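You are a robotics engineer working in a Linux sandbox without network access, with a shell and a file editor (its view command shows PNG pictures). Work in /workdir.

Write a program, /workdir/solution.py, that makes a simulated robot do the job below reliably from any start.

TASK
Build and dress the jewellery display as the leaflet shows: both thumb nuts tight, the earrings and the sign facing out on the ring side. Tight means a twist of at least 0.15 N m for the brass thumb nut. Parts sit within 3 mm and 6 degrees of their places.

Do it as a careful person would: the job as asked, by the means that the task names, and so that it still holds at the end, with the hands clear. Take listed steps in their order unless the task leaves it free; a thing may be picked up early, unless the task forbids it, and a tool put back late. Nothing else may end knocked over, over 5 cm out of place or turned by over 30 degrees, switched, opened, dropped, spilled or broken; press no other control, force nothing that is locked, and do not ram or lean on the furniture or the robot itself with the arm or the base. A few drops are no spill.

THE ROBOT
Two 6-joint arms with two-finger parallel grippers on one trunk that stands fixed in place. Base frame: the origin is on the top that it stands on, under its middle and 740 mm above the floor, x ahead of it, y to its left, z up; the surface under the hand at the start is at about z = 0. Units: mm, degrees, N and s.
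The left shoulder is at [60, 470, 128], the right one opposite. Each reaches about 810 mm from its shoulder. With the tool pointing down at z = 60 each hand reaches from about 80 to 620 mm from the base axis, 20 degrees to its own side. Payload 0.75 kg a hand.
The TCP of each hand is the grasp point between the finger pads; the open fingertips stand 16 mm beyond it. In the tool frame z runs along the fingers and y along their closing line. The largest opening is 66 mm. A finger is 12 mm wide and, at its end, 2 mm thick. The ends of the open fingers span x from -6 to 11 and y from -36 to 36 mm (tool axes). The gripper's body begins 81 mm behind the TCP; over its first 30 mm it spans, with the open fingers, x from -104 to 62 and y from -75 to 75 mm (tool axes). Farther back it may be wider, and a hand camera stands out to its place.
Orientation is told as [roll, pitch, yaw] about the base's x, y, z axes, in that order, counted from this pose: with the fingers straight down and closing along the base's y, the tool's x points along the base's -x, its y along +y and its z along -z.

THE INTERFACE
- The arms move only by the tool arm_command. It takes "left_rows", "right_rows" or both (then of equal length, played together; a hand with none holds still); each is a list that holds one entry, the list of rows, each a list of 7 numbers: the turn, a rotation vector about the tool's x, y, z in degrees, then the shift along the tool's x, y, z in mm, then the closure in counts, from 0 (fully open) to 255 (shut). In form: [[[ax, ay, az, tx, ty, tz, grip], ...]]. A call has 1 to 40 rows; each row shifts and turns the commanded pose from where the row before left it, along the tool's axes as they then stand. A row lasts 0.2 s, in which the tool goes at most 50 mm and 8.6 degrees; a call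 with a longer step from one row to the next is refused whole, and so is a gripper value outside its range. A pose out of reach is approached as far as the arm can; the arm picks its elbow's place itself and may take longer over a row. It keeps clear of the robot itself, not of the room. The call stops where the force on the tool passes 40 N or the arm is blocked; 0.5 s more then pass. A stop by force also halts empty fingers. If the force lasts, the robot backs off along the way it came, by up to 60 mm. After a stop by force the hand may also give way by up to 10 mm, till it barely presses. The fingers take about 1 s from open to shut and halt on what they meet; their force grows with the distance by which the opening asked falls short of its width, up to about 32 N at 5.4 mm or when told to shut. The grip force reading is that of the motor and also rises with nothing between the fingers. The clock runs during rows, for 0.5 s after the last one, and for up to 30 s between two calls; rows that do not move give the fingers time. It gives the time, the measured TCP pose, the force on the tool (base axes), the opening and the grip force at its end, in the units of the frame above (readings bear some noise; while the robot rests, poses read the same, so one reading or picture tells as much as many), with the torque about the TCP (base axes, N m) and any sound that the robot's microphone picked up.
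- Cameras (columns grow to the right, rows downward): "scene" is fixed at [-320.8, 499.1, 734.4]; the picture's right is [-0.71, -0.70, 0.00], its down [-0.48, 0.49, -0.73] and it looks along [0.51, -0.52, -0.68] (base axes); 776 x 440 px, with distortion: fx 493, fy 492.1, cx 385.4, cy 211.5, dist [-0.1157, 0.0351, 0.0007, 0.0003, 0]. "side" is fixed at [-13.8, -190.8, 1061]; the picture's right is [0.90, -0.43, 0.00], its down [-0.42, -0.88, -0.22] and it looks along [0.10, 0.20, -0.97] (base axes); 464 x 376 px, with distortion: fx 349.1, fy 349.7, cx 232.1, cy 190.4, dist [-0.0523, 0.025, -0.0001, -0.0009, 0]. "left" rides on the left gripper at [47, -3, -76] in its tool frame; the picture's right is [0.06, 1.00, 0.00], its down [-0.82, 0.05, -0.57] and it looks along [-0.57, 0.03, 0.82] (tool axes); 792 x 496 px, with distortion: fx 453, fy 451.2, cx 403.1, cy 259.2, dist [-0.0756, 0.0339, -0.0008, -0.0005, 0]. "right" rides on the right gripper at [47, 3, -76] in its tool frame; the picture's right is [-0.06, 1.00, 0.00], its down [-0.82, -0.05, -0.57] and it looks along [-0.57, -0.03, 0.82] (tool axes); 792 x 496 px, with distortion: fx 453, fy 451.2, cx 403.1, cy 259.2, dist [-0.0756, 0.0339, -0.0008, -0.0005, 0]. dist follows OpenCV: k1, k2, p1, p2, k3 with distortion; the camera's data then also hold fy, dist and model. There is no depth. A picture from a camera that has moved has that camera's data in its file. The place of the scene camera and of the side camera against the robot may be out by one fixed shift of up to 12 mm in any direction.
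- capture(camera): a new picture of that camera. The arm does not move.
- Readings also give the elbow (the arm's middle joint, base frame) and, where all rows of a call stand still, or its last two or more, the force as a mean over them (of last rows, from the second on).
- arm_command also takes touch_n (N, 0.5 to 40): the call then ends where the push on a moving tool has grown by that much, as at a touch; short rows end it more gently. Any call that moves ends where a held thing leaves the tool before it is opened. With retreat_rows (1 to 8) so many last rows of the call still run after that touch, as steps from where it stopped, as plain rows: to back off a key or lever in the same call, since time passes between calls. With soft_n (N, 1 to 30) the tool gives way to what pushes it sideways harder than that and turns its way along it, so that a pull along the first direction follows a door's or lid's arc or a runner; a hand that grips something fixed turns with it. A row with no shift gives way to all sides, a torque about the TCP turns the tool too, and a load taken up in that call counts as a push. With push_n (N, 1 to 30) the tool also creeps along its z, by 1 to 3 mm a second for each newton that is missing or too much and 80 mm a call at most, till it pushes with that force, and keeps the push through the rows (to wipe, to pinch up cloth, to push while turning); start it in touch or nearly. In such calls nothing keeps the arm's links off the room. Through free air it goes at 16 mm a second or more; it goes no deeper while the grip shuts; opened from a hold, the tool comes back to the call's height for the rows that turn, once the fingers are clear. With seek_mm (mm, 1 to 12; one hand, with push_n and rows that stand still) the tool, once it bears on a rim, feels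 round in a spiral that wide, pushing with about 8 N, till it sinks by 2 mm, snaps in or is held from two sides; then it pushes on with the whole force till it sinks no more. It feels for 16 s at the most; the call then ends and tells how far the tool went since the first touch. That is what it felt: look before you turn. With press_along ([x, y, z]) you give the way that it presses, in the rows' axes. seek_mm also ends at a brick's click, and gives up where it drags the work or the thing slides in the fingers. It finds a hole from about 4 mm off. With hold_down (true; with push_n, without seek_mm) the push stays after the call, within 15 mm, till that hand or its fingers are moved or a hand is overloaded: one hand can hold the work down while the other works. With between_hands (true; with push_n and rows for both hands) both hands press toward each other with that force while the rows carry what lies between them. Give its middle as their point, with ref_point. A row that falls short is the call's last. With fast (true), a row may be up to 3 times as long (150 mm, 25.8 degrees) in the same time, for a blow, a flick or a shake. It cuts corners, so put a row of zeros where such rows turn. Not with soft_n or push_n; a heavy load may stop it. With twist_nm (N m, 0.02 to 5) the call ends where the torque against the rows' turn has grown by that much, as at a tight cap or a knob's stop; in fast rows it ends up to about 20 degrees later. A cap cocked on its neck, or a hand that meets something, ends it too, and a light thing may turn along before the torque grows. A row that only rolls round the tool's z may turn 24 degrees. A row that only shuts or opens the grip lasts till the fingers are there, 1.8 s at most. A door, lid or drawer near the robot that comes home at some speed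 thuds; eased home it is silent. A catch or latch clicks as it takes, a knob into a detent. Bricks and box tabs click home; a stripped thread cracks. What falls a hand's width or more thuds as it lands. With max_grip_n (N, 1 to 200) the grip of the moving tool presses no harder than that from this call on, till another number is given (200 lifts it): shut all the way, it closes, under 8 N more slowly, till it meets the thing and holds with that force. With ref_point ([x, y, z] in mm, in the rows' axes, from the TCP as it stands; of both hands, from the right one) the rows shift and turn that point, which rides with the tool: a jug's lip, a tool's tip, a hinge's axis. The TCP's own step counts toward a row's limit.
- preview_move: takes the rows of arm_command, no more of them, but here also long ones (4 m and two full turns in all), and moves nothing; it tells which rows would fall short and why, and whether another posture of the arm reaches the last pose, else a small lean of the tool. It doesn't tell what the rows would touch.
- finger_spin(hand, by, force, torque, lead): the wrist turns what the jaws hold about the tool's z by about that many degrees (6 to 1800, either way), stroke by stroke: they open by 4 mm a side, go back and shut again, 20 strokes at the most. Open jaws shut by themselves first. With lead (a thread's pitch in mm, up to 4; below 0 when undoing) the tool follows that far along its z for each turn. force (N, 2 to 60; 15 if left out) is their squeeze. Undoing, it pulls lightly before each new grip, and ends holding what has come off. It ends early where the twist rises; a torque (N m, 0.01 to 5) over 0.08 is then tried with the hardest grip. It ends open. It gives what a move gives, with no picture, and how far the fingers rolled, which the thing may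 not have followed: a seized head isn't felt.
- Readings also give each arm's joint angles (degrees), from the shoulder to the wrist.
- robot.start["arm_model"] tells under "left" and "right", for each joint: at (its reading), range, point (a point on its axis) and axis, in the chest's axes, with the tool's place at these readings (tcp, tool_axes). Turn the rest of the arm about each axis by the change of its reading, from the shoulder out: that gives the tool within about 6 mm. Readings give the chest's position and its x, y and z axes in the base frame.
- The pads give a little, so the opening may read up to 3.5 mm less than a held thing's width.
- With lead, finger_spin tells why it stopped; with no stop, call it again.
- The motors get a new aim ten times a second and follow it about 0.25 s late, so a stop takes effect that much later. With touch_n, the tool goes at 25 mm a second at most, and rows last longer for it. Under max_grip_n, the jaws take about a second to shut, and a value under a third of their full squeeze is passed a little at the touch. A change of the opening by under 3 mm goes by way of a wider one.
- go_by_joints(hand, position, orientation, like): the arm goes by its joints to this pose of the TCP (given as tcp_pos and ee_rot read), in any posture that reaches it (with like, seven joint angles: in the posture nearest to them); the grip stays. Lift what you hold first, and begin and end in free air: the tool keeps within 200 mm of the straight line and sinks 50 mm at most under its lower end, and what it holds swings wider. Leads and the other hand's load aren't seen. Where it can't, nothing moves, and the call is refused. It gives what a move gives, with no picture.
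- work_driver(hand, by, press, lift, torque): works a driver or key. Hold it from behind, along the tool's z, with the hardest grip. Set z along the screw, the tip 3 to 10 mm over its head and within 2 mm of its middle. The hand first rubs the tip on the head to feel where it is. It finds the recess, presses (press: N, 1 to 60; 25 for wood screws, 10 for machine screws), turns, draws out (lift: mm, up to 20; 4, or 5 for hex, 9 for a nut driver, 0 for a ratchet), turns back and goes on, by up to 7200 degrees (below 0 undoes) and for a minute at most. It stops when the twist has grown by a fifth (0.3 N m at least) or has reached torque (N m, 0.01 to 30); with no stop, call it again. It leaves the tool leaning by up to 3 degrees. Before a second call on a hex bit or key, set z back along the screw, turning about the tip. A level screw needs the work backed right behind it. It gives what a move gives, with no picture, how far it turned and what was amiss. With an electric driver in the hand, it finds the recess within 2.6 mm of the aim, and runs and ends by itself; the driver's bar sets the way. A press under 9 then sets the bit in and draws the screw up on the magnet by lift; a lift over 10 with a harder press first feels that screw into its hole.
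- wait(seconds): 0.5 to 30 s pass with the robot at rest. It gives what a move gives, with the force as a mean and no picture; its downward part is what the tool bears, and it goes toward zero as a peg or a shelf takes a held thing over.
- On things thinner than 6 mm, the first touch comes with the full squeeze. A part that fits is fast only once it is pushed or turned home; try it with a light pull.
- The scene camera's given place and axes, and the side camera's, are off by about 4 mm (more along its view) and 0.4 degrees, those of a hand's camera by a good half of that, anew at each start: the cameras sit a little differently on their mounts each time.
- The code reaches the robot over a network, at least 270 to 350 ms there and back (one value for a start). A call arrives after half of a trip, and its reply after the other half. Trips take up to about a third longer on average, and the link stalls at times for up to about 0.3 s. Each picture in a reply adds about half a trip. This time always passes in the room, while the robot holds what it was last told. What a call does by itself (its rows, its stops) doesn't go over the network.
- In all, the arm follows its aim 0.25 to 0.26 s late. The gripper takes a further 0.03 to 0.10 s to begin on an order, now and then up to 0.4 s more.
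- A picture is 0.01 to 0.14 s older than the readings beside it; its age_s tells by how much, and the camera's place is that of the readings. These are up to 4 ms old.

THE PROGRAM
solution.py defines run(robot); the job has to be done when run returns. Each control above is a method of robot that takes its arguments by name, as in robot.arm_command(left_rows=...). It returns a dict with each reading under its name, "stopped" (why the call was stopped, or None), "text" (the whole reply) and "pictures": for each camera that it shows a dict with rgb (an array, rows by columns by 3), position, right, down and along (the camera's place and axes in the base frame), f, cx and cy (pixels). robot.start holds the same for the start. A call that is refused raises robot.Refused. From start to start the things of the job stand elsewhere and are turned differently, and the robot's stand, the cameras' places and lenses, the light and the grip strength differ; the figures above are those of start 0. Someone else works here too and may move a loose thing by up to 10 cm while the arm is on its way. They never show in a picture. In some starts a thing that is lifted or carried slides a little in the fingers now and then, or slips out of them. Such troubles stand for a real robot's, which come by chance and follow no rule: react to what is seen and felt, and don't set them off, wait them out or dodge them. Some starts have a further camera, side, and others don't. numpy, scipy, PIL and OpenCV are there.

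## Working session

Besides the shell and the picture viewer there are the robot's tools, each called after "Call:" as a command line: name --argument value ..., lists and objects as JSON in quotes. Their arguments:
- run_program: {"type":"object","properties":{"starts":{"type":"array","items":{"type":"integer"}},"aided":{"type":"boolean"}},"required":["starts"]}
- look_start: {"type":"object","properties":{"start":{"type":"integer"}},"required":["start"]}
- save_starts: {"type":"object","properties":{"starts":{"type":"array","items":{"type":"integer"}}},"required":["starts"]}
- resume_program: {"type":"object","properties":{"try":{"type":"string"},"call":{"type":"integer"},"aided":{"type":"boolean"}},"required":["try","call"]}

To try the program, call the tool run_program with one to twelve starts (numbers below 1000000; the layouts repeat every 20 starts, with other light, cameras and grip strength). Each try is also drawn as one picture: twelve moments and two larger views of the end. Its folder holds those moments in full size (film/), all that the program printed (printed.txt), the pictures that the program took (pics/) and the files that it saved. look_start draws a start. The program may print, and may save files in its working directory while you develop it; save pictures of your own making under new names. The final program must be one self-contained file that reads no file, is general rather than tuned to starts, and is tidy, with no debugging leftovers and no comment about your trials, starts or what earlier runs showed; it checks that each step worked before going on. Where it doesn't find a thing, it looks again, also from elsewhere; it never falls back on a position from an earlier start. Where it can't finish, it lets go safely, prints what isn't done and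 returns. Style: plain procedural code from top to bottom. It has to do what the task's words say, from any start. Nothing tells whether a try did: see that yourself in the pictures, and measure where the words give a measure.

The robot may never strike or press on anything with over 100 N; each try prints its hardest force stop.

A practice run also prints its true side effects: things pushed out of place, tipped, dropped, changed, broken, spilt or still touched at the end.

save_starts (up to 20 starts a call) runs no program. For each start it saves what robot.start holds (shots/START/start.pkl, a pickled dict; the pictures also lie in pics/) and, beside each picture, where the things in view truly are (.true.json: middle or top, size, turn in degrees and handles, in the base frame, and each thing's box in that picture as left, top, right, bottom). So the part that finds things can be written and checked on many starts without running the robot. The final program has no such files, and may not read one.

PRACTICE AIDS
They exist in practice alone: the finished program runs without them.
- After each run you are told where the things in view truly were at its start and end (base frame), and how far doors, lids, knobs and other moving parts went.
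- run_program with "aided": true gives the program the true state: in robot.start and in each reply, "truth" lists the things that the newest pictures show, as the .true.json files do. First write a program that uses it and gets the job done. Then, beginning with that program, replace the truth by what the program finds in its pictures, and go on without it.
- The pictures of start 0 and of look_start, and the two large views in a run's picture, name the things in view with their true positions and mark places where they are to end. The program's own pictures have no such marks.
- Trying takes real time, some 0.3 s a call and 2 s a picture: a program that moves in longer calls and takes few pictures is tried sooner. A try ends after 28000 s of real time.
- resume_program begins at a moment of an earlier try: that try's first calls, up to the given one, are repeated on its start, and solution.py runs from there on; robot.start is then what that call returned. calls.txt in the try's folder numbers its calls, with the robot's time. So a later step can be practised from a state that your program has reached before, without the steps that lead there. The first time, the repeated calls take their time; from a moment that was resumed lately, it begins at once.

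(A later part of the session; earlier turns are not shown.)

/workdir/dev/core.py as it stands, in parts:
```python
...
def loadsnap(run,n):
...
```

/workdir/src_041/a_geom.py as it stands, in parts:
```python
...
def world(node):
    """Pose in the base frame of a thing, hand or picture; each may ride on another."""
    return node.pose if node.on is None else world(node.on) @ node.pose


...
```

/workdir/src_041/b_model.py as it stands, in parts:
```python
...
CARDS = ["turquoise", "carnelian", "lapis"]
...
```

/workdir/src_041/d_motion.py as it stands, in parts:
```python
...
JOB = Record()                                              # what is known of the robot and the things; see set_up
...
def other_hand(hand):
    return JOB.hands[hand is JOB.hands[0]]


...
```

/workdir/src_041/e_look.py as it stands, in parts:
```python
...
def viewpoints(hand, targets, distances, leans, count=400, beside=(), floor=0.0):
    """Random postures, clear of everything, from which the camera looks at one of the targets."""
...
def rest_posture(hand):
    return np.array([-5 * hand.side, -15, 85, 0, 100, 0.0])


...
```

Call:
run_program --starts '[3000,3001,3002,3003,3004,3005,3006,3007,3008,3009,3010,3011]'

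```text
start 3000: the program ran to its end; ended at 1197 s after 512 calls; force stops 0; side effects: none; picture: runs/041_start3000/film.png
truly, at the start (base frame, mm): display base middle [301.0, 7.0, 13.0], turned -87.0 degrees; square post middle [340.0, 192.0, 60.0], turned -112.0 degrees; square post middle [401.0, -83.0, 60.0], turned -86.0 degrees; slotted shelf middle [195.0, 10.0, 8.0], turned -90.0 degrees; ring cone middle [67.0, 201.0, 27.0], turned 112.0 degrees; jade ring middle [331.0, 302.0, 5.0], turned 113.0 degrees; ring cone middle [452.0, 305.0, 27.0], turned -19.0 degrees; amber ring middle [110.0, 149.0, 5.0], turned -56.0 degrees; ring cone middle [277.0, 214.0, 27.0], turned -17.0 degrees; amethyst ring middle [126.0, 332.0, 5.0], turned 100.0 degrees; turquoise earring card middle [172.0, -377.0, 41.0], turned -89.0 degrees; carnelian earring card middle [241.0, -291.0, 41.0], turned -89.0 degrees; lapis earring card middle [171.0, -292.0, 41.0], turned -89.0 degrees; small sign middle [241.0, -376.0, 31.0], turned -89.0 degrees; brass thumb nut middle [95.0, -6.0, 8.0], turned 79.0 degrees; brass thumb nut middle [17.0, -293.0, 8.0], turned -147.0 degrees
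truly, at the end (base frame, mm): display base middle [302.0, 7.0, 13.0], turned -87.0 degrees; square post middle [332.0, 121.0, 70.0], turned -87.0 degrees; square post middle [343.0, -103.0, 70.0], turned -87.0 degrees; slotted shelf middle [209.0, 68.0, 8.0], turned -90.0 degrees; ring cone middle [266.0, 50.0, 46.0], turned 108.0 degrees; jade ring middle [264.0, 105.0, 36.0], turned 74.0 degrees; ring cone middle [263.0, 105.0, 46.0], turned 85.0 degrees; amber ring middle [266.0, 50.0, 36.0], turned -73.0 degrees; ring cone middle [269.0, -5.0, 46.0], turned 44.0 degrees; amethyst ring middle [270.0, -4.0, 36.0], turned 31.0 degrees; turquoise earring card middle [172.0, -377.0, 41.0], turned -89.0 degrees; carnelian earring card middle [241.0, -292.0, 41.0], turned -89.0 degrees; lapis earring card middle [171.0, -292.0, 41.0], turned -89.0 degrees; small sign middle [272.0, -76.0, 39.0], turned -87.0 degrees; brass thumb nut middle [95.0, -6.0, 8.0], turned 79.0 degrees; brass thumb nut middle [17.0, -293.0, 8.0], turned -147.0 degrees
Trying again: the shelf isn't where it was expected
Trying again: no hand can bring the shelf to its place
Trying again: no hand can bring the shelf to its place
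Giving up: no hand can bring the shelf to its place
Not done: shelf, nuts, tightening the nuts, earring cards, straightening the cards

start 3001: the program did not end by itself; ended at 1335 s after 646 calls; force stops 0; side effects: none; picture: runs/041_start3001/film.png
truly, at the start (base frame, mm): display base middle [407.0, 16.0, 13.0], turned -89.0 degrees; square post middle [433.0, 180.0, 60.0], turned -89.0 degrees; square post middle [419.0, -199.0, 60.0], turned -58.0 degrees; slotted shelf middle [127.0, -95.0, 8.0], turned 73.0 degrees; ring cone middle [246.0, 87.0, 27.0], turned 142.0 degrees; jade ring middle [516.0, 60.0, 5.0], turned 12.0 degrees; ring cone middle [189.0, 143.0, 27.0], turned -51.0 degrees; amber ring middle [230.0, 341.0, 5.0], turned -128.0 degrees; ring cone middle [324.0, 260.0, 27.0], turned 157.0 degrees; amethyst ring middle [461.0, 396.0, 5.0], turned -109.0 degrees; turquoise earring card middle [388.0, -405.0, 41.0], turned -64.0 degrees; carnelian earring card middle [413.0, -298.0, 41.0], turned -64.0 degrees; lapis earring card middle [350.0, -329.0, 41.0], turned -64.0 degrees; small sign middle [450.0, -374.0, 31.0], turned -64.0 degrees; brass thumb nut middle [286.0, 151.0, 8.0], turned 141.0 degrees; brass thumb nut middle [524.0, -246.0, 8.0], turned -99.0 degrees
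truly, at the end (base frame, mm): display base middle [401.0, 12.0, 13.0], turned -92.0 degrees; square post middle [441.0, 123.0, 70.0], turned -94.0 degrees; square post middle [432.0, -101.0, 70.0], turned -94.0 degrees; slotted shelf middle [437.0, 12.0, 113.0], turned 88.0 degrees; ring cone middle [371.0, 113.0, 46.0], turned -31.0 degrees; jade ring middle [371.0, 113.0, 36.0], turned 117.0 degrees; ring cone middle [369.0, 58.0, 46.0], turned 41.0 degrees; amber ring middle [369.0, 57.0, 36.0], turned 46.0 degrees; ring cone middle [367.0, 3.0, 46.0], turned -141.0 degrees; amethyst ring middle [367.0, 2.0, 36.0], turned 51.0 degrees; turquoise earring card middle [387.0, -405.0, 41.0], turned -64.0 degrees; carnelian earring card middle [412.0, -298.0, 41.0], turned -64.0 degrees; lapis earring card middle [349.0, -329.0, 41.0], turned -64.0 degrees; small sign middle [364.0, -68.0, 39.0], turned -92.0 degrees; brass thumb nut middle [441.0, 123.0, 129.0], turned -16.0 degrees; brass thumb nut middle [432.0, -101.0, 129.0], turned -110.0 degrees

start 3002: the program ran to its end; ended at 1722 s after 747 calls; force stops 0; side effects: none; picture: runs/041_start3002/film.png
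truly, at the start (base frame, mm): display base middle [288.0, 8.0, 13.0], turned -97.0 degrees; square post middle [304.0, 198.0, 60.0], turned -66.0 degrees; square post middle [381.0, -205.0, 60.0], turned -63.0 degrees; slotted shelf middle [118.0, -117.0, 8.0], turned -94.0 degrees; ring cone middle [120.0, 112.0, 27.0], turned 107.0 degrees; jade ring middle [246.0, 336.0, 5.0], turned -72.0 degrees; ring cone middle [88.0, 284.0, 27.0], turned -144.0 degrees; amber ring middle [181.0, 286.0, 5.0], turned -160.0 degrees; ring cone middle [407.0, 302.0, 27.0], turned -35.0 degrees; amethyst ring middle [405.0, -54.0, 5.0], turned -132.0 degrees; turquoise earring card middle [228.0, -273.0, 41.0], turned -107.0 degrees; carnelian earring card middle [320.0, -213.0, 41.0], turned -107.0 degrees; lapis earring card middle [253.0, -192.0, 41.0], turned -107.0 degrees; small sign middle [294.0, -294.0, 31.0], turned -107.0 degrees; brass thumb nut middle [253.0, 216.0, 8.0], turned -70.0 degrees; brass thumb nut middle [204.0, -387.0, 8.0], turned -93.0 degrees
truly, at the end (base frame, mm): display base middle [284.0, -1.0, 13.0], turned -101.0 degrees; square post middle [340.0, 102.0, 70.0], turned 168.0 degrees; square post middle [299.0, -117.0, 70.0], turned 78.0 degrees; slotted shelf middle [320.0, -8.0, 113.0], turned -101.0 degrees; ring cone middle [270.0, 103.0, 46.0], turned -43.0 degrees; jade ring middle [270.0, 103.0, 36.0], turned -130.0 degrees; ring cone middle [250.0, -5.0, 46.0], turned 158.0 degrees; amber ring middle [259.0, 48.0, 36.0], turned -81.0 degrees; ring cone middle [259.0, 49.0, 46.0], turned -166.0 degrees; amethyst ring middle [249.0, -5.0, 36.0], turned 124.0 degrees; turquoise earring card middle [227.0, -273.0, 41.0], turned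 -108.0 degrees; carnelian earring card middle [319.0, -213.0, 41.0], turned -108.0 degrees; lapis earring card middle [253.0, -192.0, 41.0], turned -108.0 degrees; small sign middle [236.0, -75.0, 39.0], turned -100.0 degrees; brass thumb nut middle [340.0, 102.0, 129.0], turned 78.0 degrees; brass thumb nut middle [299.0, -117.0, 129.0], turned -72.0 degrees
Trying again: out of reach
Trying again: no clear way for the right arm
Trying again: out of reach
Giving up: out of reach
Not done: earring cards, straightening the cards

start 3003: the program did not end by itself; ended at 1308 s after 612 calls; force stops 0; side effects: none; picture: runs/041_start3003/film.png
truly, at the start (base frame, mm): display base middle [344.0, -38.0, 13.0], turned -103.0 degrees; square post middle [439.0, 205.0, 60.0], turned -96.0 degrees; square post middle [417.0, -220.0, 60.0], turned -125.0 degrees; slotted shelf middle [155.0, -96.0, 8.0], turned -82.0 degrees; ring cone middle [407.0, 140.0, 27.0], turned 95.0 degrees; jade ring middle [300.0, 189.0, 5.0], turned -92.0 degrees; ring cone middle [487.0, 22.0, 27.0], turned -35.0 degrees; amber ring middle [273.0, 398.0, 5.0], turned 19.0 degrees; ring cone middle [290.0, 325.0, 27.0], turned -7.0 degrees; amethyst ring middle [493.0, 139.0, 5.0], turned 27.0 degrees; turquoise earring card middle [304.0, -372.0, 41.0], turned -90.0 degrees; carnelian earring card middle [374.0, -287.0, 41.0], turned -90.0 degrees; lapis earring card middle [304.0, -287.0, 41.0], turned -90.0 degrees; small sign middle [373.0, -372.0, 31.0], turned -90.0 degrees; brass thumb nut middle [321.0, 271.0, 8.0], turned 131.0 degrees; brass thumb nut middle [468.0, -294.0, 8.0], turned -27.0 degrees
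truly, at the end (base frame, mm): display base middle [342.0, -42.0, 13.0], turned -104.0 degrees; square post middle [404.0, 59.0, 70.0], turned -106.0 degrees; square post middle [349.0, -159.0, 70.0], turned -106.0 degrees; slotted shelf middle [377.0, -50.0, 113.0], turned -104.0 degrees; ring cone middle [320.0, 10.0, 46.0], turned -119.0 degrees; jade ring middle [334.0, 63.0, 36.0], turned 31.0 degrees; ring cone middle [306.0, -44.0, 46.0], turned -93.0 degrees; amber ring middle [320.0, 10.0, 36.0], turned 117.0 degrees; ring cone middle [333.0, 63.0, 46.0], turned -160.0 degrees; amethyst ring middle [306.0, -45.0, 36.0], turned 9.0 degrees; turquoise earring card middle [302.0, -372.0, 41.0], turned -90.0 degrees; carnelian earring card middle [373.0, -287.0, 41.0], turned -90.0 degrees; lapis earring card middle [303.0, -287.0, 41.0], turned -90.0 degrees; small sign middle [289.0, -112.0, 39.0], turned -104.0 degrees; brass thumb nut middle [404.0, 59.0, 129.0], turned -138.0 degrees; brass thumb nut middle [349.0, -159.0, 129.0], turned 91.0 degrees

start 3004: the program ran to its end; ended at 1721 s after 790 calls; force stops 0; side effects: none; picture: runs/041_start3004/film.png
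truly, at the start (base frame, mm): display base middle [387.0, -59.0, 13.0], turned -90.0 degrees; square post middle [499.0, 187.0, 60.0], turned -94.0 degrees; square post middle [390.0, -288.0, 60.0], turned -104.0 degrees; slotted shelf middle [220.0, -98.0, 8.0], turned 90.0 degrees; ring cone middle [486.0, 64.0, 27.0], turned -112.0 degrees; jade ring middle [213.0, 86.0, 5.0], turned 18.0 degrees; ring cone middle [368.0, 374.0, 27.0], turned -165.0 degrees; amber ring middle [132.0, 268.0, 5.0], turned 20.0 degrees; ring cone middle [147.0, -6.0, 27.0], turned 30.0 degrees; amethyst ring middle [433.0, 191.0, 5.0], turned -79.0 degrees; turquoise earring card middle [241.0, -374.0, 41.0], turned -105.0 degrees; carnelian earring card middle [331.0, -309.0, 41.0], turned -105.0 degrees; lapis earring card middle [263.0, -291.0, 41.0], turned -105.0 degrees; small sign middle [308.0, -391.0, 31.0], turned -105.0 degrees; brass thumb nut middle [429.0, 137.0, 8.0], turned 9.0 degrees; brass thumb nut middle [286.0, -144.0, 8.0], turned 128.0 degrees
truly, at the end (base frame, mm): display base middle [384.0, -60.0, 13.0], turned -91.0 degrees; square post middle [421.0, 51.0, 70.0], turned 177.0 degrees; square post middle [419.0, -173.0, 70.0], turned 177.0 degrees; slotted shelf middle [420.0, -61.0, 113.0], turned -91.0 degrees; ring cone middle [350.0, -70.0, 46.0], turned 155.0 degrees; jade ring middle [351.0, 39.0, 36.0], turned 165.0 degrees; ring cone middle [351.0, 40.0, 46.0], turned -69.0 degrees; amber ring middle [350.0, -15.0, 36.0], turned -162.0 degrees; ring cone middle [351.0, -15.0, 46.0], turned -1.0 degrees; amethyst ring middle [351.0, -71.0, 36.0], turned -108.0 degrees; turquoise earring card middle [417.0, -5.0, 144.0], turned -91.0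 degrees; carnelian earring card middle [417.0, -60.0, 144.0], turned -91.0 degrees; lapis earring card middle [417.0, -117.0, 144.0], turned -91.0 degrees; small sign middle [349.0, -142.0, 39.0], turned -91.0 degrees; brass thumb nut middle [421.0, 51.0, 129.0], turned 19.0 degrees; brass thumb nut middle [419.0, -173.0, 129.0], turned -152.0 degrees
The display is built and dressed.

start 3005: the program ran to its end; ended at 1786 s after 820 calls; force stops 0; side effects: none; picture: runs/041_start3005/film.png
truly, at the start (base frame, mm): display base middle [380.0, 30.0, 13.0], turned -97.0 degrees; square post middle [446.0, 247.0, 60.0], turned -120.0 degrees; square post middle [418.0, -159.0, 60.0], turned -94.0 degrees; slotted shelf middle [240.0, 20.0, 8.0], turned -86.0 degrees; ring cone middle [175.0, 229.0, 27.0], turned -163.0 degrees; jade ring middle [375.0, 229.0, 5.0], turned -46.0 degrees; ring cone middle [442.0, 325.0, 27.0], turned -27.0 degrees; amber ring middle [288.0, 323.0, 5.0], turned 14.0 degrees; ring cone middle [253.0, 192.0, 27.0], turned -8.0 degrees; amethyst ring middle [265.0, 243.0, 5.0], turned 121.0 degrees; turquoise earring card middle [299.0, -377.0, 41.0], turned -85.0 degrees; carnelian earring card middle [362.0, -287.0, 41.0], turned -85.0 degrees; lapis earring card middle [292.0, -293.0, 41.0], turned -85.0 degrees; small sign middle [368.0, -371.0, 31.0], turned -85.0 degrees; brass thumb nut middle [150.0, 25.0, 8.0], turned -126.0 degrees; brass thumb nut middle [550.0, -249.0, 8.0], turned -108.0 degrees
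truly, at the end (base frame, mm): display base middle [378.0, 27.0, 13.0], turned -98.0 degrees; square post middle [430.0, 132.0, 70.0], turned -100.0 degrees; square post middle [397.0, -89.0, 70.0], turned -11.0 degrees; slotted shelf middle [414.0, 22.0, 113.0], turned -99.0 degrees; ring cone middle [351.0, 76.0, 46.0], turned 157.0 degrees; jade ring middle [360.0, 130.0, 36.0], turned 157.0 degrees; ring cone middle [343.0, 22.0, 46.0], turned 179.0 degrees; amber ring middle [351.0, 76.0, 36.0], turned -53.0 degrees; ring cone middle [359.0, 130.0, 46.0], turned -95.0 degrees; amethyst ring middle [344.0, 21.0, 36.0], turned -175.0 degrees; turquoise earring card middle [419.0, 78.0, 144.0], turned -99.0 degrees; carnelian earring card middle [411.0, 22.0, 144.0], turned -99.0 degrees; lapis earring card middle [403.0, -33.0, 144.0], turned -99.0 degrees; small sign middle [332.0, -50.0, 39.0], turned -98.0 degrees; brass thumb nut middle [430.0, 132.0, 129.0], turned -102.0 degrees; brass thumb nut middle [397.0, -89.0, 129.0], turned -89.0 degrees
The display is built and dressed.

start 3006: the program ran to its end; ended at 1390 s after 616 calls; force stops 0; side effects: none; picture: runs/041_start3006/film.png
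truly, at the start (base frame, mm): display base middle [415.0, 10.0, 13.0], turned -90.0 degrees; square post middle [423.0, 235.0, 60.0], turned -99.0 degrees; square post middle [458.0, -241.0, 60.0], turned -64.0 degrees; slotted shelf middle [268.0, -32.0, 8.0], turned 92.0 degrees; ring cone middle [129.0, 220.0, 27.0], turned 116.0 degrees; jade ring middle [291.0, 145.0, 5.0], turned 113.0 degrees; ring cone middle [494.0, 315.0, 27.0], turned -100.0 degrees; amber ring middle [475.0, 240.0, 5.0], turned 6.0 degrees; ring cone middle [341.0, 187.0, 27.0], turned 179.0 degrees; amethyst ring middle [308.0, 232.0, 5.0], turned 120.0 degrees; turquoise earring card middle [261.0, -302.0, 41.0], turned -92.0 degrees; carnelian earring card middle [335.0, -221.0, 41.0], turned -92.0 degrees; lapis earring card middle [265.0, -218.0, 41.0], turned -92.0 degrees; small sign middle [330.0, -305.0, 31.0], turned -92.0 degrees; brass thumb nut middle [317.0, 303.0, 8.0], turned -96.0 degrees; brass thumb nut middle [404.0, -307.0, 8.0], turned 101.0 degrees
truly, at the end (base frame, mm): display base middle [415.0, 10.0, 13.0], turned -90.0 degrees; square post middle [451.0, 122.0, 70.0], turned -90.0 degrees; square post middle [451.0, -102.0, 70.0], turned -90.0 degrees; slotted shelf middle [452.0, 10.0, 113.0], turned 90.0 degrees; ring cone middle [381.0, -1.0, 46.0], turned -138.0 degrees; jade ring middle [381.0, 109.0, 36.0], turned 156.0 degrees; ring cone middle [382.0, 55.0, 46.0], turned 146.0 degrees; amber ring middle [382.0, 54.0, 36.0], turned 48.0 degrees; ring cone middle [381.0, 109.0, 46.0], turned 101.0 degrees; amethyst ring middle [381.0, -2.0, 36.0], turned -168.0 degrees; turquoise earring card middle [259.0, -302.0, 41.0], turned -93.0 degrees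; carnelian earring card middle [334.0, -221.0, 41.0], turned -93.0 degrees; lapis earring card middle [264.0, -217.0, 41.0], turned -93.0 degrees; small sign middle [381.0, -71.0, 39.0], turned -90.0 degrees; brass thumb nut middle [451.0, 122.0, 135.0], turned 20.0 degrees; brass thumb nut middle [358.0, -339.0, 12.0], turned 146.0 degrees
Trying again: the nut doesn't sit right
Trying again: the nut isn't in its place
Trying again: the nut isn't where it was expected
Giving up: the nut isn't where it was expected
Not done: nuts, tightening the nuts, earring cards, straightening the cards

start 3007: the program ran to its end; ended at 1652 s after 788 calls; force stops 0; side effects: none; picture: runs/041_start3007/film.png
truly, at the start (base frame, mm): display base middle [392.0, 23.0, 13.0], turned -95.0 degrees; square post middle [392.0, 261.0, 60.0], turned -84.0 degrees; square post middle [449.0, -217.0, 60.0], turned -70.0 degrees; slotted shelf middle [186.0, 69.0, 8.0], turned -104.0 degrees; ring cone middle [279.0, 452.0, 27.0], turned -156.0 degrees; jade ring middle [333.0, 232.0, 5.0], turned 0.0 degrees; ring cone middle [288.0, 190.0, 27.0], turned -92.0 degrees; amber ring middle [61.0, 185.0, 5.0], turned 53.0 degrees; ring cone middle [227.0, 273.0, 27.0], turned -96.0 degrees; amethyst ring middle [136.0, 259.0, 5.0], turned 42.0 degrees; turquoise earring card middle [257.0, -333.0, 41.0], turned -88.0 degrees; carnelian earring card middle [323.0, -246.0, 41.0], turned -88.0 degrees; lapis earring card middle [253.0, -249.0, 41.0], turned -88.0 degrees; small sign middle [326.0, -331.0, 31.0], turned -88.0 degrees; brass thumb nut middle [400.0, 198.0, 8.0], turned -121.0 degrees; brass thumb nut middle [387.0, -268.0, 8.0], turned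 74.0 degrees
truly, at the end (base frame, mm): display base middle [390.0, 21.0, 13.0], turned -96.0 degrees; square post middle [437.0, 129.0, 70.0], turned -8.0 degrees; square post middle [414.0, -94.0, 70.0], turned -8.0 degrees; slotted shelf middle [426.0, 17.0, 113.0], turned 84.0 degrees; ring cone middle [355.0, 14.0, 46.0], turned -118.0 degrees; jade ring middle [367.0, 124.0, 36.0], turned 9.0 degrees; ring cone middle [366.0, 124.0, 46.0], turned 108.0 degrees; amber ring middle [360.0, 68.0, 36.0], turned -76.0 degrees; ring cone middle [361.0, 69.0, 46.0], turned -147.0 degrees; amethyst ring middle [355.0, 13.0, 36.0], turned -162.0 degrees; turquoise earring card middle [429.0, 74.0, 144.0], turned -96.0 degrees; carnelian earring card middle [422.0, 18.0, 144.0], turned -96.0 degrees; lapis earring card middle [417.0, -37.0, 144.0], turned -96.0 degrees; small sign middle [348.0, -56.0, 39.0], turned -96.0 degrees; brass thumb nut middle [437.0, 129.0, 129.0], turned 141.0 degrees; brass thumb nut middle [414.0, -94.0, 129.0], turned -55.0 degrees
The display is built and dressed.

start 3008: the program ran to its end; ended at 1811 s after 839 calls; force stops 0; side effects: none; picture: runs/041_start3008/film.png
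truly, at the start (base frame, mm): display base middle [354.0, -11.0, 13.0], turned -86.0 degrees; square post middle [448.0, 220.0, 60.0], turned -100.0 degrees; square post middle [436.0, -194.0, 60.0], turned -59.0 degrees; slotted shelf middle [239.0, -24.0, 8.0], turned 90.0 degrees; ring cone middle [151.0, 192.0, 27.0], turned 39.0 degrees; jade ring middle [178.0, -10.0, 5.0], turned 9.0 degrees; ring cone middle [313.0, 238.0, 27.0], turned -35.0 degrees; amber ring middle [513.0, 310.0, 5.0], turned -65.0 degrees; ring cone middle [427.0, 168.0, 27.0], turned 28.0 degrees; amethyst ring middle [221.0, 279.0, 5.0], turned 168.0 degrees; turquoise earring card middle [271.0, -329.0, 41.0], turned -61.0 degrees; carnelian earring card middle [291.0, -221.0, 41.0], turned -61.0 degrees; lapis earring card middle [230.0, -255.0, 41.0], turned -61.0 degrees; small sign middle [332.0, -295.0, 31.0], turned -61.0 degrees; brass thumb nut middle [134.0, 57.0, 8.0], turned 88.0 degrees; brass thumb nut middle [459.0, 51.0, 8.0], turned -139.0 degrees
truly, at the end (base frame, mm): display base middle [352.0, -13.0, 13.0], turned -87.0 degrees; square post middle [382.0, 101.0, 70.0], turned -179.0 degrees; square post middle [394.0, -123.0, 70.0], turned -89.0 degrees; slotted shelf middle [389.0, -11.0, 113.0], turned 93.0 degrees; ring cone middle [316.0, 31.0, 46.0], turned -93.0 degrees; jade ring middle [314.0, 84.0, 36.0], turned -93.0 degrees; ring cone middle [313.0, 85.0, 46.0], turned 74.0 degrees; amber ring middle [316.0, 32.0, 36.0], turned 105.0 degrees; ring cone middle [319.0, -25.0, 46.0], turned -147.0 degrees; amethyst ring middle [320.0, -25.0, 36.0], turned -102.0 degrees; turquoise earring card middle [382.0, 45.0, 144.0], turned -87.0 degrees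; carnelian earring card middle [386.0, -11.0, 144.0], turned -87.0 degrees; lapis earring card middle [388.0, -66.0, 144.0], turned -87.0 degrees; small sign middle [323.0, -96.0, 39.0], turned -87.0 degrees; brass thumb nut middle [382.0, 101.0, 129.0], turned 2.0 degrees; brass thumb nut middle [394.0, -123.0, 129.0], turned 29.0 degrees
The display is built and dressed.

start 3009: the program ran to its end; ended at 1949 s after 934 calls; force stops 0; side effects: none; picture: runs/041_start3009/film.png
truly, at the start (base frame, mm): display base middle [415.0, -33.0, 13.0], turned -91.0 degrees; square post middle [479.0, 171.0, 60.0], turned -63.0 degrees; square post middle [363.0, -260.0, 60.0], turned -71.0 degrees; slotted shelf middle [164.0, -235.0, 8.0], turned -175.0 degrees; ring cone middle [251.0, -44.0, 27.0], turned 61.0 degrees; jade ring middle [256.0, -141.0, 5.0], turned 136.0 degrees; ring cone middle [111.0, 244.0, 27.0], turned -157.0 degrees; amber ring middle [323.0, 193.0, 5.0], turned 68.0 degrees; ring cone middle [314.0, 256.0, 27.0], turned 52.0 degrees; amethyst ring middle [357.0, 376.0, 5.0], turned -143.0 degrees; turquoise earring card middle [343.0, -434.0, 41.0], turned -88.0 degrees; carnelian earring card middle [411.0, -347.0, 41.0], turned -88.0 degrees; lapis earring card middle [341.0, -349.0, 41.0], turned -88.0 degrees; small sign middle [413.0, -431.0, 31.0], turned -88.0 degrees; brass thumb nut middle [294.0, 78.0, 8.0], turned -105.0 degrees; brass thumb nut middle [510.0, 54.0, 8.0], turned -79.0 degrees
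truly, at the end (base frame, mm): display base middle [412.0, -35.0, 13.0], turned -91.0 degrees; square post middle [451.0, 76.0, 70.0], turned -3.0 degrees; square post middle [445.0, -148.0, 70.0], turned 176.0 degrees; slotted shelf middle [448.0, -36.0, 113.0], turned 88.0 degrees; ring cone middle [379.0, 10.0, 46.0], turned 135.0 degrees; jade ring middle [382.0, 66.0, 36.0], turned -77.0 degrees; ring cone middle [378.0, -45.0, 46.0], turned 11.0 degrees; amber ring middle [379.0, 9.0, 36.0], turned 136.0 degrees; ring cone middle [381.0, 66.0, 46.0], turned -81.0 degrees; amethyst ring middle [377.0, -45.0, 36.0], turned 17.0 degrees; turquoise earring card middle [446.0, 21.0, 144.0], turned -92.0 degrees; carnelian earring card middle [445.0, -35.0, 144.0], turned -92.0 degrees; lapis earring card middle [443.0, -91.0, 144.0], turned -92.0 degrees; small sign middle [376.0, -116.0, 39.0], turned -91.0 degrees; brass thumb nut middle [451.0, 76.0, 129.0], turned 134.0 degrees; brass thumb nut middle [445.0, -148.0, 129.0], turned -146.0 degrees
The display is built and dressed.

start 3010: the program ran to its end; ended at 511 s after 186 calls; force stops 0; side effects: none; picture: runs/041_start3010/film.png
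truly, at the start (base frame, mm): display base middle [439.0, -47.0, 13.0], turned -93.0 degrees; square post middle [447.0, 184.0, 60.0], turned -77.0 degrees; square post middle [363.0, -223.0, 60.0], turned -54.0 degrees; slotted shelf middle [160.0, -140.0, 8.0], turned -109.0 degrees; ring cone middle [210.0, 195.0, 27.0], turned -133.0 degrees; jade ring middle [261.0, 163.0, 5.0], turned -54.0 degrees; ring cone middle [341.0, 256.0, 27.0], turned 3.0 degrees; amber ring middle [395.0, 203.0, 5.0], turned 31.0 degrees; ring cone middle [334.0, 106.0, 27.0], turned -107.0 degrees; amethyst ring middle [218.0, 84.0, 5.0], turned -179.0 degrees; turquoise earring card middle [319.0, -455.0, 41.0], turned -76.0 degrees; carnelian earring card middle [366.0, -355.0, 41.0], turned -76.0 degrees; lapis earring card middle [298.0, -373.0, 41.0], turned -76.0 degrees; small sign middle [387.0, -438.0, 31.0], turned -76.0 degrees; brass thumb nut middle [438.0, 331.0, 8.0], turned 153.0 degrees; brass thumb nut middle [300.0, -248.0, 8.0], turned -87.0 degrees
truly, at the end (base frame, mm): display base middle [439.0, -47.0, 13.0], turned -93.0 degrees; square post middle [447.0, 184.0, 60.0], turned -77.0 degrees; square post middle [363.0, -223.0, 60.0], turned -54.0 degrees; slotted shelf middle [160.0, -140.0, 8.0], turned -109.0 degrees; ring cone middle [210.0, 195.0, 27.0], turned -133.0 degrees; jade ring middle [261.0, 163.0, 5.0], turned -54.0 degrees; ring cone middle [341.0, 256.0, 27.0], turned 3.0 degrees; amber ring middle [395.0, 203.0, 5.0], turned 31.0 degrees; ring cone middle [334.0, 106.0, 27.0], turned -107.0 degrees; amethyst ring middle [218.0, 84.0, 5.0], turned -179.0 degrees; turquoise earring card middle [319.0, -455.0, 41.0], turned -76.0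 degrees; carnelian earring card middle [366.0, -355.0, 41.0], turned -76.0 degrees; lapis earring card middle [298.0, -373.0, 41.0], turned -76.0 degrees; small sign middle [387.0, -438.0, 31.0], turned -76.0 degrees; brass thumb nut middle [438.0, 331.0, 8.0], turned 153.0 degrees; brass thumb nut middle [300.0, -248.0, 8.0], turned -87.0 degrees
Trying again: not found: nut
Trying again: out of reach
Trying again: out of reach
Giving up: out of reach
Not done: cones, rings, sign, posts, shelf, nuts, tightening the nuts, earring cards, straightening the cards

start 3011: the program ran to its end; ended at 1789 s after 832 calls; force stops 0; side effects: none; picture: runs/041_start3011/film.png
truly, at the start (base frame, mm): display base middle [406.0, -1.0, 13.0], turned 107.0 degrees; square post middle [427.0, 181.0, 60.0], turned -73.0 degrees; square post middle [429.0, -197.0, 60.0], turned -129.0 degrees; slotted shelf middle [222.0, -44.0, 8.0], turned 103.0 degrees; ring cone middle [332.0, 376.0, 27.0], turned 29.0 degrees; jade ring middle [307.0, 455.0, 5.0], turned -138.0 degrees; ring cone middle [209.0, 124.0, 27.0], turned -140.0 degrees; amber ring middle [262.0, 132.0, 5.0], turned 12.0 degrees; ring cone middle [141.0, 107.0, 27.0], turned -73.0 degrees; amethyst ring middle [480.0, 201.0, 5.0], turned -146.0 degrees; turquoise earring card middle [194.0, -346.0, 41.0], turned -86.0 degrees; carnelian earring card middle [258.0, -256.0, 41.0], turned -86.0 degrees; lapis earring card middle [188.0, -261.0, 41.0], turned -86.0 degrees; small sign middle [263.0, -341.0, 31.0], turned -86.0 degrees; brass thumb nut middle [376.0, 297.0, 8.0], turned 101.0 degrees; brass thumb nut middle [360.0, -269.0, 8.0], turned -60.0 degrees
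truly, at the end (base frame, mm): display base middle [404.0, -1.0, 13.0], turned 105.0 degrees; square post middle [340.0, 97.0, 70.0], turned -77.0 degrees; square post middle [400.0, -119.0, 70.0], turned -166.0 degrees; slotted shelf middle [369.0, -11.0, 113.0], turned -75.0 degrees; ring cone middle [450.0, -35.0, 46.0], turned -104.0 degrees; jade ring middle [464.0, -87.0, 36.0], turned -51.0 degrees; ring cone middle [435.0, 17.0, 46.0], turned -82.0 degrees; amber ring middle [450.0, -34.0, 36.0], turned 70.0 degrees; ring cone middle [464.0, -88.0, 46.0], turned -88.0 degrees; amethyst ring middle [436.0, 17.0, 36.0], turned -88.0 degrees; turquoise earring card middle [387.0, -64.0, 144.0], turned 105.0 degrees; carnelian earring card middle [372.0, -9.0, 144.0], turned 105.0 degrees; lapis earring card middle [358.0, 45.0, 144.0], turned 105.0 degrees; small sign middle [416.0, 87.0, 39.0], turned 105.0 degrees; brass thumb nut middle [340.0, 97.0, 129.0], turned 158.0 degrees; brass thumb nut middle [400.0, -119.0, 129.0], turned -179.0 degrees
The display is built and dressed.
```

```bash
cd /workdir; for r in 3001 3003; do echo "== $r"; ls runs/041_start$r; cat runs/041_start$r/printed.txt | tail -20; tail -4 runs/041_start$r/calls.txt | cut -c1-300; done; free -g; nproc; cat /sys/fs/cgroup/memory.max 2>/dev/null; cat /sys/fs/cgroup/memory.events 2>/dev/null; cat /sys/fs/cgroup/memory.peak 2>/dev/null
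```

```text
== 3001
calls.txt
film
film.png
pics
printed.txt
solution.py
643 1330.4 s arm_command
644 1331.8 s arm_command
645 1333.0 s arm_command
646 1335.2 s arm_command
== 3003
calls.txt
film
film.png
pics
printed.txt
solution.py
609 1302.9 s arm_command
610 1304.2 s arm_command
611 1305.7 s arm_command
612 1307.9 s arm_command
               total        used        free      shared  buff/cache   available
Mem:               3           0           3           0           0           3
Swap:              0           0           0
2
```

```bash
cd /workdir; for r in 3002 3010; do echo "== $r"; tail -75 runs/041_start$r/calls.txt | cut -c1-160 | awk 'NR%1==0' | tail -70; done
```

```text
== 3002
678 1517.7 s capture
679 1521.6 s arm_command
680 1521.9 s capture
681 1524.6 s arm_command
682 1525.0 s capture
683 1528.5 s arm_command
684 1528.8 s capture
685 1531.8 s arm_command
686 1532.2 s capture
687 1534.7 s arm_command
688 1535.0 s capture
689 1541.2 s arm_command
690 1541.6 s capture
691 1559.0 s arm_command
692 1565.4 s arm_command
693 1565.8 s capture
694 1568.5 s arm_command
695 1569.7 s arm_command
696 1570.7 s arm_command
697 1576.3 s arm_command
698 1577.8 s arm_command
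699 1579.2 s go_by_joints
700 1580.6 s go_by_joints
701 1583.4 s arm_command
702 1586.1 s arm_command
703 1586.5 s capture
704 1589.2 s arm_command
705 1589.6 s capture
706 1592.7 s arm_command
707 1593.0 s capture
708 1596.9 s arm_command
709 1597.2 s capture
710 1600.5 s arm_command
711 1600.9 s capture
712 1603.8 s arm_command
713 1604.1 s capture
714 1610.9 s arm_command
715 1611.3 s capture
716 1621.5 s arm_command
717 1627.6 s arm_command
718 1627.9 s capture
719 1632.8 s arm_command
720 1633.2 s capture
721 1639.1 s arm_command
722 1642.1 s arm_command
723 1642.4 s capture
724 1645.5 s arm_command
725 1645.9 s capture
726 1648.6 s arm_command
727 1648.9 s capture
728 1652.6 s arm_command
729 1653.0 s capture
730 1655.5 s arm_command
731 1655.9 s capture
732 1660.0 s arm_command
733 1660.5 s capture
734 1666.2 s arm_command
735 1666.6 s capture
736 1674.7 s arm_command
737 1675.0 s capture
738 1685.5 s arm_command
739 1685.9 s capture
740 1701.7 s arm_command
741 1709.3 s arm_command
742 1709.7 s capture
743 1712.4 s arm_command
744 1713.6 s arm_command
745 1714.6 s arm_command
746 1720.2 s arm_command
747 1721.6 s arm_command
== 3010
117 311.8 s arm_command
118 312.1 s capture
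119 315.0 s arm_command
120 315.3 s capture
121 318.5 s arm_command
122 318.8 s capture
123 323.4 s arm_command
124 323.7 s capture
125 326.5 s arm_command
126 326.8 s capture
127 330.4 s arm_command
128 330.7 s capture
129 335.2 s arm_command
130 335.5 s capture
131 345.0 s arm_command
132 351.0 s arm_command
133 351.2 s capture
134 359.3 s arm_command
135 364.9 s arm_command
136 367.9 s arm_command
137 368.1 s capture
138 371.5 s arm_command
139 371.8 s capture
140 374.6 s arm_command
141 374.9 s capture
142 380.3 s arm_command
143 380.6 s capture
144 386.8 s arm_command
145 387.1 s capture
146 390.2 s arm_command
147 390.5 s capture
148 395.6 s arm_command
149 395.9 s capture
150 399.8 s arm_command
151 400.1 s capture
152 413.3 s arm_command
153 419.5 s arm_command
154 420.5 s arm_command
155 421.7 s go_by_joints
156 423.2 s go_by_joints
157 425.4 s arm_command
158 428.1 s arm_command
159 428.3 s capture
160 431.5 s arm_command
161 431.8 s capture
162 435.8 s arm_command
163 436.0 s capture
164 440.1 s arm_command
165 440.3 s capture
166 447.1 s arm_command
167 447.4 s capture
168 450.4 s arm_command
169 450.7 s capture
170 453.2 s arm_command
171 453.5 s capture
172 456.3 s arm_command
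173 456.6 s capture
174 459.1 s arm_command
175 459.4 s capture
176 467.6 s arm_command
177 473.6 s arm_command
178 475.5 s arm_command
179 480.1 s arm_command
180 486.9 s arm_command
181 488.7 s arm_command
182 492.2 s arm_command
183 502.7 s arm_command
184 508.7 s arm_command
185 509.7 s arm_command
186 510.7 s arm_command
```

```bash
cd /workdir; cat dev/core.py; ls -t dev | head -12; ls runs | grep -E "start(1001|2001|1003|2003|21|23|1|3)$"; grep -n "SNAP.*installed" runs/040_start2040/log.txt | tail -6
```

```text
import glob,pickle,sys,os,json
for _f in sorted(glob.glob('/workdir/src/[a-y]_*.py')): exec(compile(open(_f).read(),_f,'exec'))
np.set_printoptions(suppress=True,linewidth=200,precision=2)
def draw(pic,things,k=1,gam=.7,box=None):
    im=(255*(pic.rgb[:,:,::-1]/255)**gam).astype(np.uint8)
    x0,y0,x1,y1=box or (0,0,im.shape[1],im.shape[0])
    im=cv2.resize(im[y0:y1,x0:x1],None,fx=k,fy=k,interpolation=cv2.INTER_CUBIC if k>1 else cv2.INTER_AREA)
    for t in things:
        e=edge_candidates(t,pic,3)
        ok=(e.weights*(np.abs(e.offsets)<1.6)).max(1)
        for p,o in zip(e.pixels,ok):
            c=(0,255,0) if o>.5 else (0,255,255) if o>.2 else (0,0,255)
            cv2.circle(im,tuple(int(v) for v in (((p-[x0,y0])+.5)*k-.5)*16),14,c,-1,cv2.LINE_AA,4)
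    return im
def hs(ims):
    H=max(i.shape[0] for i in ims);return np.hstack([np.pad(i,((0,H-i.shape[0]),(0,3),(0,0))) for i in ims])
def vs(ims):
    H=max(i.shape[1] for i in ims);return np.vstack([np.pad(i,((0,3),(0,H-i.shape[1]),(0,0))) for i in ims])
def grid(ims,n,out='/workdir/v/a.png'): cv2.imwrite(out,vs([hs(ims[i:i+n]) for i in range(0,len(ims),n)]))
def campose(c):
    T=shift(*c['position']);T[:3,:3]=Rotation.from_matrix(np.array([c['right'],c['down'],c['along']]).T).as_matrix();return T
def truths(s):
    T={}
    for f in glob.glob(f'/workdir/shots/{s%20}/pics/*.true.json'):
        for t in json.load(open(f))['things']: T[(t['name'],tuple(t['centre']))]=t
    return [T[k] for k in sorted(T)]
def mount0(s):
    T=shift(47.2,-3*s,-75.9);T[:3,:3]=Rotation.from_matrix(np.array([[.06*s,.9982,0],[-.817,.049*s,-.5746],[-.5736,.0345*s,.8184]]).T).as_matrix();return T
def picfiles(run):
    F=sorted(glob.glob(f'/workdir/runs/{run}/pics/*.png'),key=lambda f:int(os.path.basename(f).split('_')[0]))
    return F[len(F)-open(f'/workdir/runs/{run}/trace.txt').read().count(' capture '):]
def picdata(f):
    d=json.load(open(f[:-4]+'.json'));d['rgb']=cv2.imread(f)[:,:,::-1].copy();return d
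def loadsnap(run,n):
    files=picfiles(run)
    class U(pickle.Unpickler):
        def persistent_load(self,k):
            if k[0]=='shape': return SHAPES[k[1]]
            if k[0]=='rgb' and k[1] is None: return np.zeros((496,792,3),np.uint8)
            if k[0]=='rgb': return cv2.imread(files[k[1]] if isinstance(k[1],int) else f'/workdir/runs/{run}/pics/000_{k[1]}.png')[:,:,::-1].copy()
    job,extra=U(open(f'/workdir/runs/{run}/snap{n:03d}.pkl','rb')).load()
    vars(JOB).update(vars(job))
    for e in extra:
        for p in e if isinstance(e,list) else [e]:
            if hasattr(p,'maps'): p.maps={}
    return extra
def named(n): return [t for t in JOB.things if t.name==n][0]
KIND={'display base':'base','slotted shelf':'shelf','ring cone':'cone','square post':'post','brass thumb nut':'nut','small sign':'sign','jade ring':'jade','amber ring':'amber','amethyst ring':'amethyst'}
def true_things(ts):
    out=[]
    for i,t in enumerate(ts):
        k=KIND.get(t['name']) or (t['name'].split()[0] if 'earring' in t['name'] else None)
        if k is None: continue
        if k not in SHAPES: k='card'
        out.append(make_thing(t['name']+str(i),k,shift(t['centre'][0],t['centre'][1],t['foot_top_z'][0])@turn(Z,t['yaw'])))
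    return out
def pix_rays(p,step):
    H,W=p.rgb.shape[:2];g=np.stack(np.meshgrid(np.arange(0.,W,step),np.arange(0.,H,step)),-1)
    r=cv2.undistortPoints(((g-p.centre)/p.focal).reshape(-1,1,2),np.eye(3),np.array(p.dist,float))[:,0]
    return carry(world(p),900*np.c_[r,np.ones(len(r))]),g.shape[:2]
def gather(p,things,C):
    pts,sh=pix_rays(p,2);eye=world(p)[:3,3];M=[]
    for t in things:
        if norm(world(t)[:3,3]-eye)>480 or not to_pixels(p,carry(world(t),t.shape.points))[1].any(): continue
        cols=list(dict.fromkeys(t.shape.colour))
        for k,hl in enumerate(t.shape.hulls):
            s=make_thing('x','x',world(t),None,Record(**dict(vars(t.shape),hulls=[hl])))
            m=hidden_by(s,eye,pts,0).reshape(sh);M.append((t,list(COLOURS)[cols[min(k,len(cols)-1)]],m))
    tot=sum(m.astype(int) for _,_,m in M);T=tint(cv2.GaussianBlur(p.rgb.astype(np.float32),(0,0),.8))[::2,::2]-p.white
    clear=cv2.erode(blind_map(p),np.ones((15,15),np.uint8))[::2,::2]>0
    for t,c,m in M:
        m=cv2.erode(np.uint8(m&(tot==1)&clear),np.ones((3,3),np.uint8))>0;v=T[m]
        if c in('jade','amber','amethyst'): v=v[norm(v[:,:2],axis=1)>.15]
        C.setdefault(c,[]).append(v[np.random.permutation(len(v))[:60]])
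    return T,tot,clear,pts,sh
def scatter(C,out='/workdir/v/a.png'):
    col=dict(table=(255,200,120),walnut=(20,60,140),beech=(120,220,240),white=(255,255,255),brass=(0,200,160),kraft=(200,120,255),black=(128,128,128),jade=(0,255,0),amber=(0,120,255),amethyst=(255,0,200),turquoise=(255,255,0),carnelian=(0,0,255),lapis=(255,0,0))
    ims=[]
    for (i,j),(xr,yr) in zip(((0,1),(0,2),(1,2)),(((-1.2,1.4),(1,-2.2)),((-1.2,1.4),(.5,-2.7)),((-1.8,.8),(.5,-2.7)))):
        im=np.zeros((640,520,3),np.uint8)
        for v in np.arange(-3,2,.2):
            x=int((v-xr[0])*200);y=int((yr[0]-v)*200);cv2.line(im,(x,0),(x,640),(40,40,40));cv2.line(im,(0,y),(640,y),(40,40,40));cv2.putText(im,'%.1f'%v,(x,10),0,.3,(255,255,255));cv2.putText(im,'%.1f'%v,(0,y),0,.3,(255,255,255))
        for c,v in C.items():
            v=np.vstack(v);v=v[np.random.permutation(len(v))[:3000]];x=((v[:,i]-xr[0])*200).astype(int).clip(0,519);y=((yr[0]-v[:,j])*200).astype(int).clip(0,639);im[y,x]=col[c]
        ims.append(im)
    grid(ims,3,out)
def truth_here(s):
    T=true_things(truths(s));B=[t for t in T if t.kind=='base'][0];M=named('base').pose@inv(B.pose)
    for t in T: t.pose=M@t.pose
    return T
def rectify(p,pose,xs,zs,k=5,axes=(0,2),off=0):
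    u,v=np.meshgrid(np.arange(xs[0],xs[1],1/k),np.arange(zs[1],zs[0],-1/k));P=np.full(u.shape+(3,),float(off));P[...,axes[0]]=u;P[...,axes[1]]=v
    im=sample(p.rgb,to_pixels(p,carry(pose,P))[0])[:,:,::-1];im=(255*(im/255)**.6).astype(np.uint8).copy()
    for x in range(-(-xs[0]//10)*10,xs[1],10):
        for z in range(-(-zs[0]//10)*10,zs[1],10): cv2.circle(im,(int((x-xs[0])*k),int((zs[1]-z)*k)),1,(0,0,255) if x and z else (0,255,0),-1)
    return im
t60.py
mc2.txt
t59.py
st.py
t58.py
t57.py
t56.py
t55.py
t54.py
t53.py
t52.py
t51.py
010_start1
010_start3
016_start1
016_start3
017_start1
017_start3
019_start21
019_start23
022_start21
022_start23
023_start23
024_start1001
024_start1003
037_start2001
037_start2003
468: 960.1 c444 p167 SNAP 96 installed
506:1151.8 c539 p176 SNAP 106 installed
547:1347.3 c633 p185 SNAP 116 installed
624:1491.4 c702 p209 SNAP 132 installed
655:1550.8 c732 p219 SNAP 139 installed
689:1619.6 c763 p229 SNAP 146 installed
```

View /workdir/runs/041_start3006/film.png

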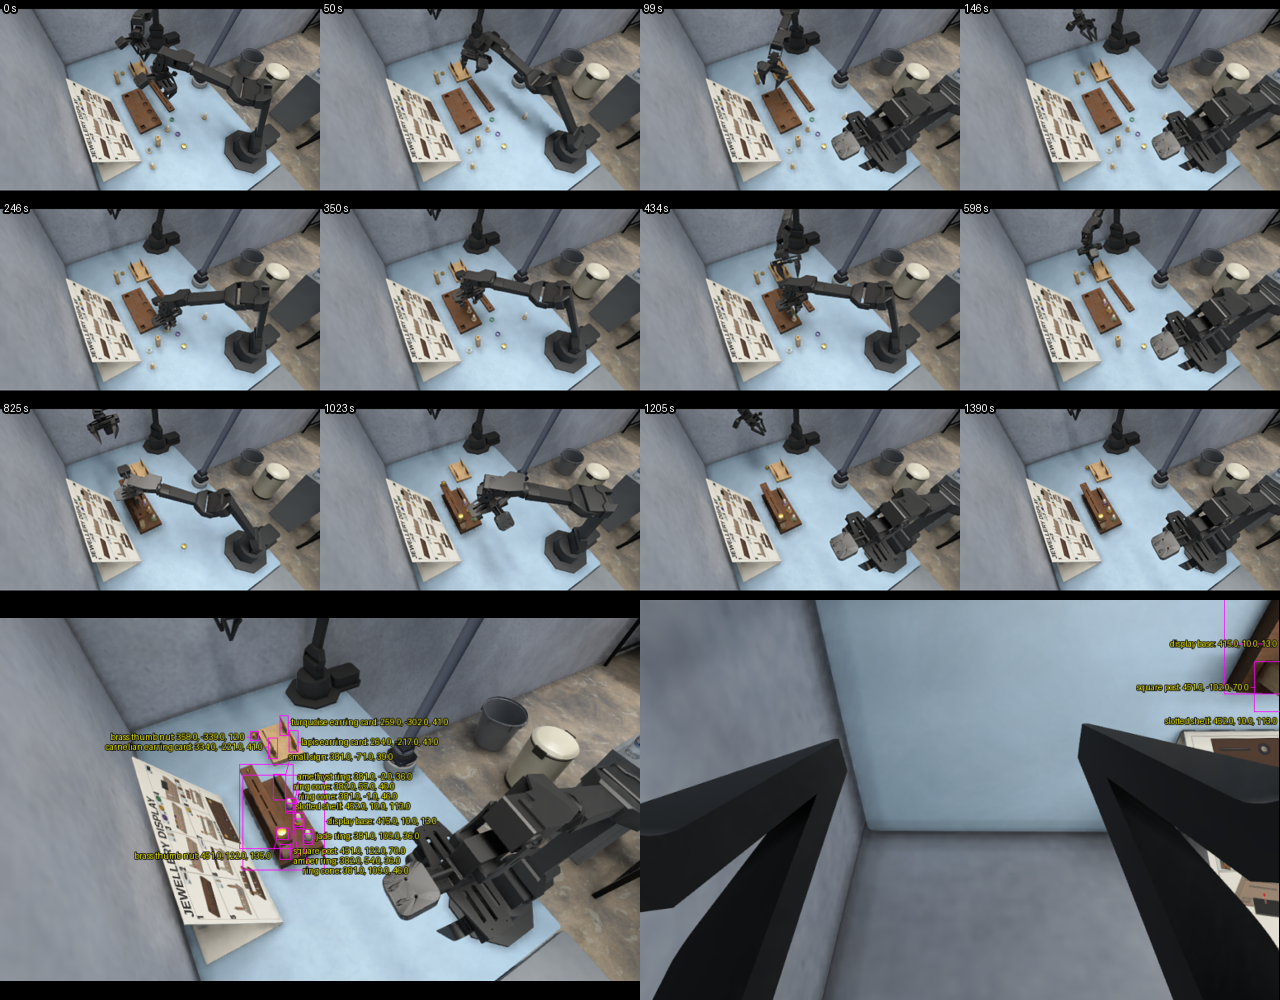

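```bash
cd /workdir; cat > dev/t61.py <<'E'
exec(open('/workdir/dev/core.py').read())
import tracemalloc,re
for run in sys.argv[1:]:
    ns=[int(l.split()[4]) for l in open(f'runs/{run}/log.txt') if 'SNAP' in l and 'installed' in l]
    loadsnap(run,ns[-4])
    cards=[t for t in JOB.things if t.kind in CARDS];targets=[world(c)[:3,3]+[0,0,26] for c in cards]
    for hand in JOB.hands:
        tracemalloc.start();t=time.time()
        v=viewpoints(hand,targets,(170,320),(15,65),20000,[rest_posture(other_hand(hand))],75)
        print(run,hand.name,len(v),'MB',tracemalloc.get_traced_memory()[1]/1e6,time.time()-t);tracemalloc.stop()
E
python dev/t61.py 037_start2001 037_start2003 040_start2040 040_start2049; ulimit -a | grep -E "mem|cpu"; grep "END cpu" runs/040*/log.txt
```

```text
max locked memory           (kbytes, -l) 8192
max memory size             (kbytes, -m) unlimited
cpu time                   (seconds, -t) unlimited
virtual memory              (kbytes, -v) unlimited
runs/040_start2033/log.txt:1551.9 c757 p219 END cpu 123.28
runs/040_start2037/log.txt:1857.1 c886 p252 END cpu 127.78
runs/040_start2039/log.txt:2004.8 c904 p267 END cpu 157.90
runs/040_start2040/log.txt:1748.6 c815 p240 END cpu 144.13
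runs/040_start2049/log.txt:1818.5 c861 p259 END cpu 157.04
runs/040_start2052/log.txt:1751.3 c838 p252 END cpu 137.97
runs/040_start2079/log.txt:1709.7 c843 p259 END cpu 138.63
runs/040_start2091/log.txt:1869.1 c873 p259 END cpu 137.19Traceback (most recent call last):
  File "/workdir/dev/t61.py", line 4, in <module>
    ns=[int(l.split()[4]) for l in open(f'runs/{run}/log.txt') if 'SNAP' in l and 'installed' in l]
                                   ~~~~^^^^^^^^^^^^^^^^^^^^^^^
FileNotFoundError: [Errno 2] No such file or directory: 'runs/037_start2001/log.txt'
```

```bash
cd /workdir; python dev/t61.py 024_start1001 024_start1003 040_start2040 040_start2049 040_start2091 2>&1 | tail -12
```

```text
024_start1001 left 103 MB 35.390814 0.0918278694152832
024_start1001 right 5539 MB 2116.254694 2.862593412399292
024_start1003 left 187 MB 76.401216 0.10295319557189941
024_start1003 right 5160 MB 2319.555892 2.0882627964019775
040_start2040 left 285 MB 119.940162 0.1309046745300293
040_start2040 right 4230 MB 2506.305586 2.3793129920959473
040_start2049 left 39 MB 17.283714 0.055258750915527344
040_start2049 right 4751 MB 2277.995989 1.880680799484253
040_start2091 left 423 MB 163.119282 0.18986177444458008
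040_start2091 right 4951 MB 2505.765831 2.53482985496521
```

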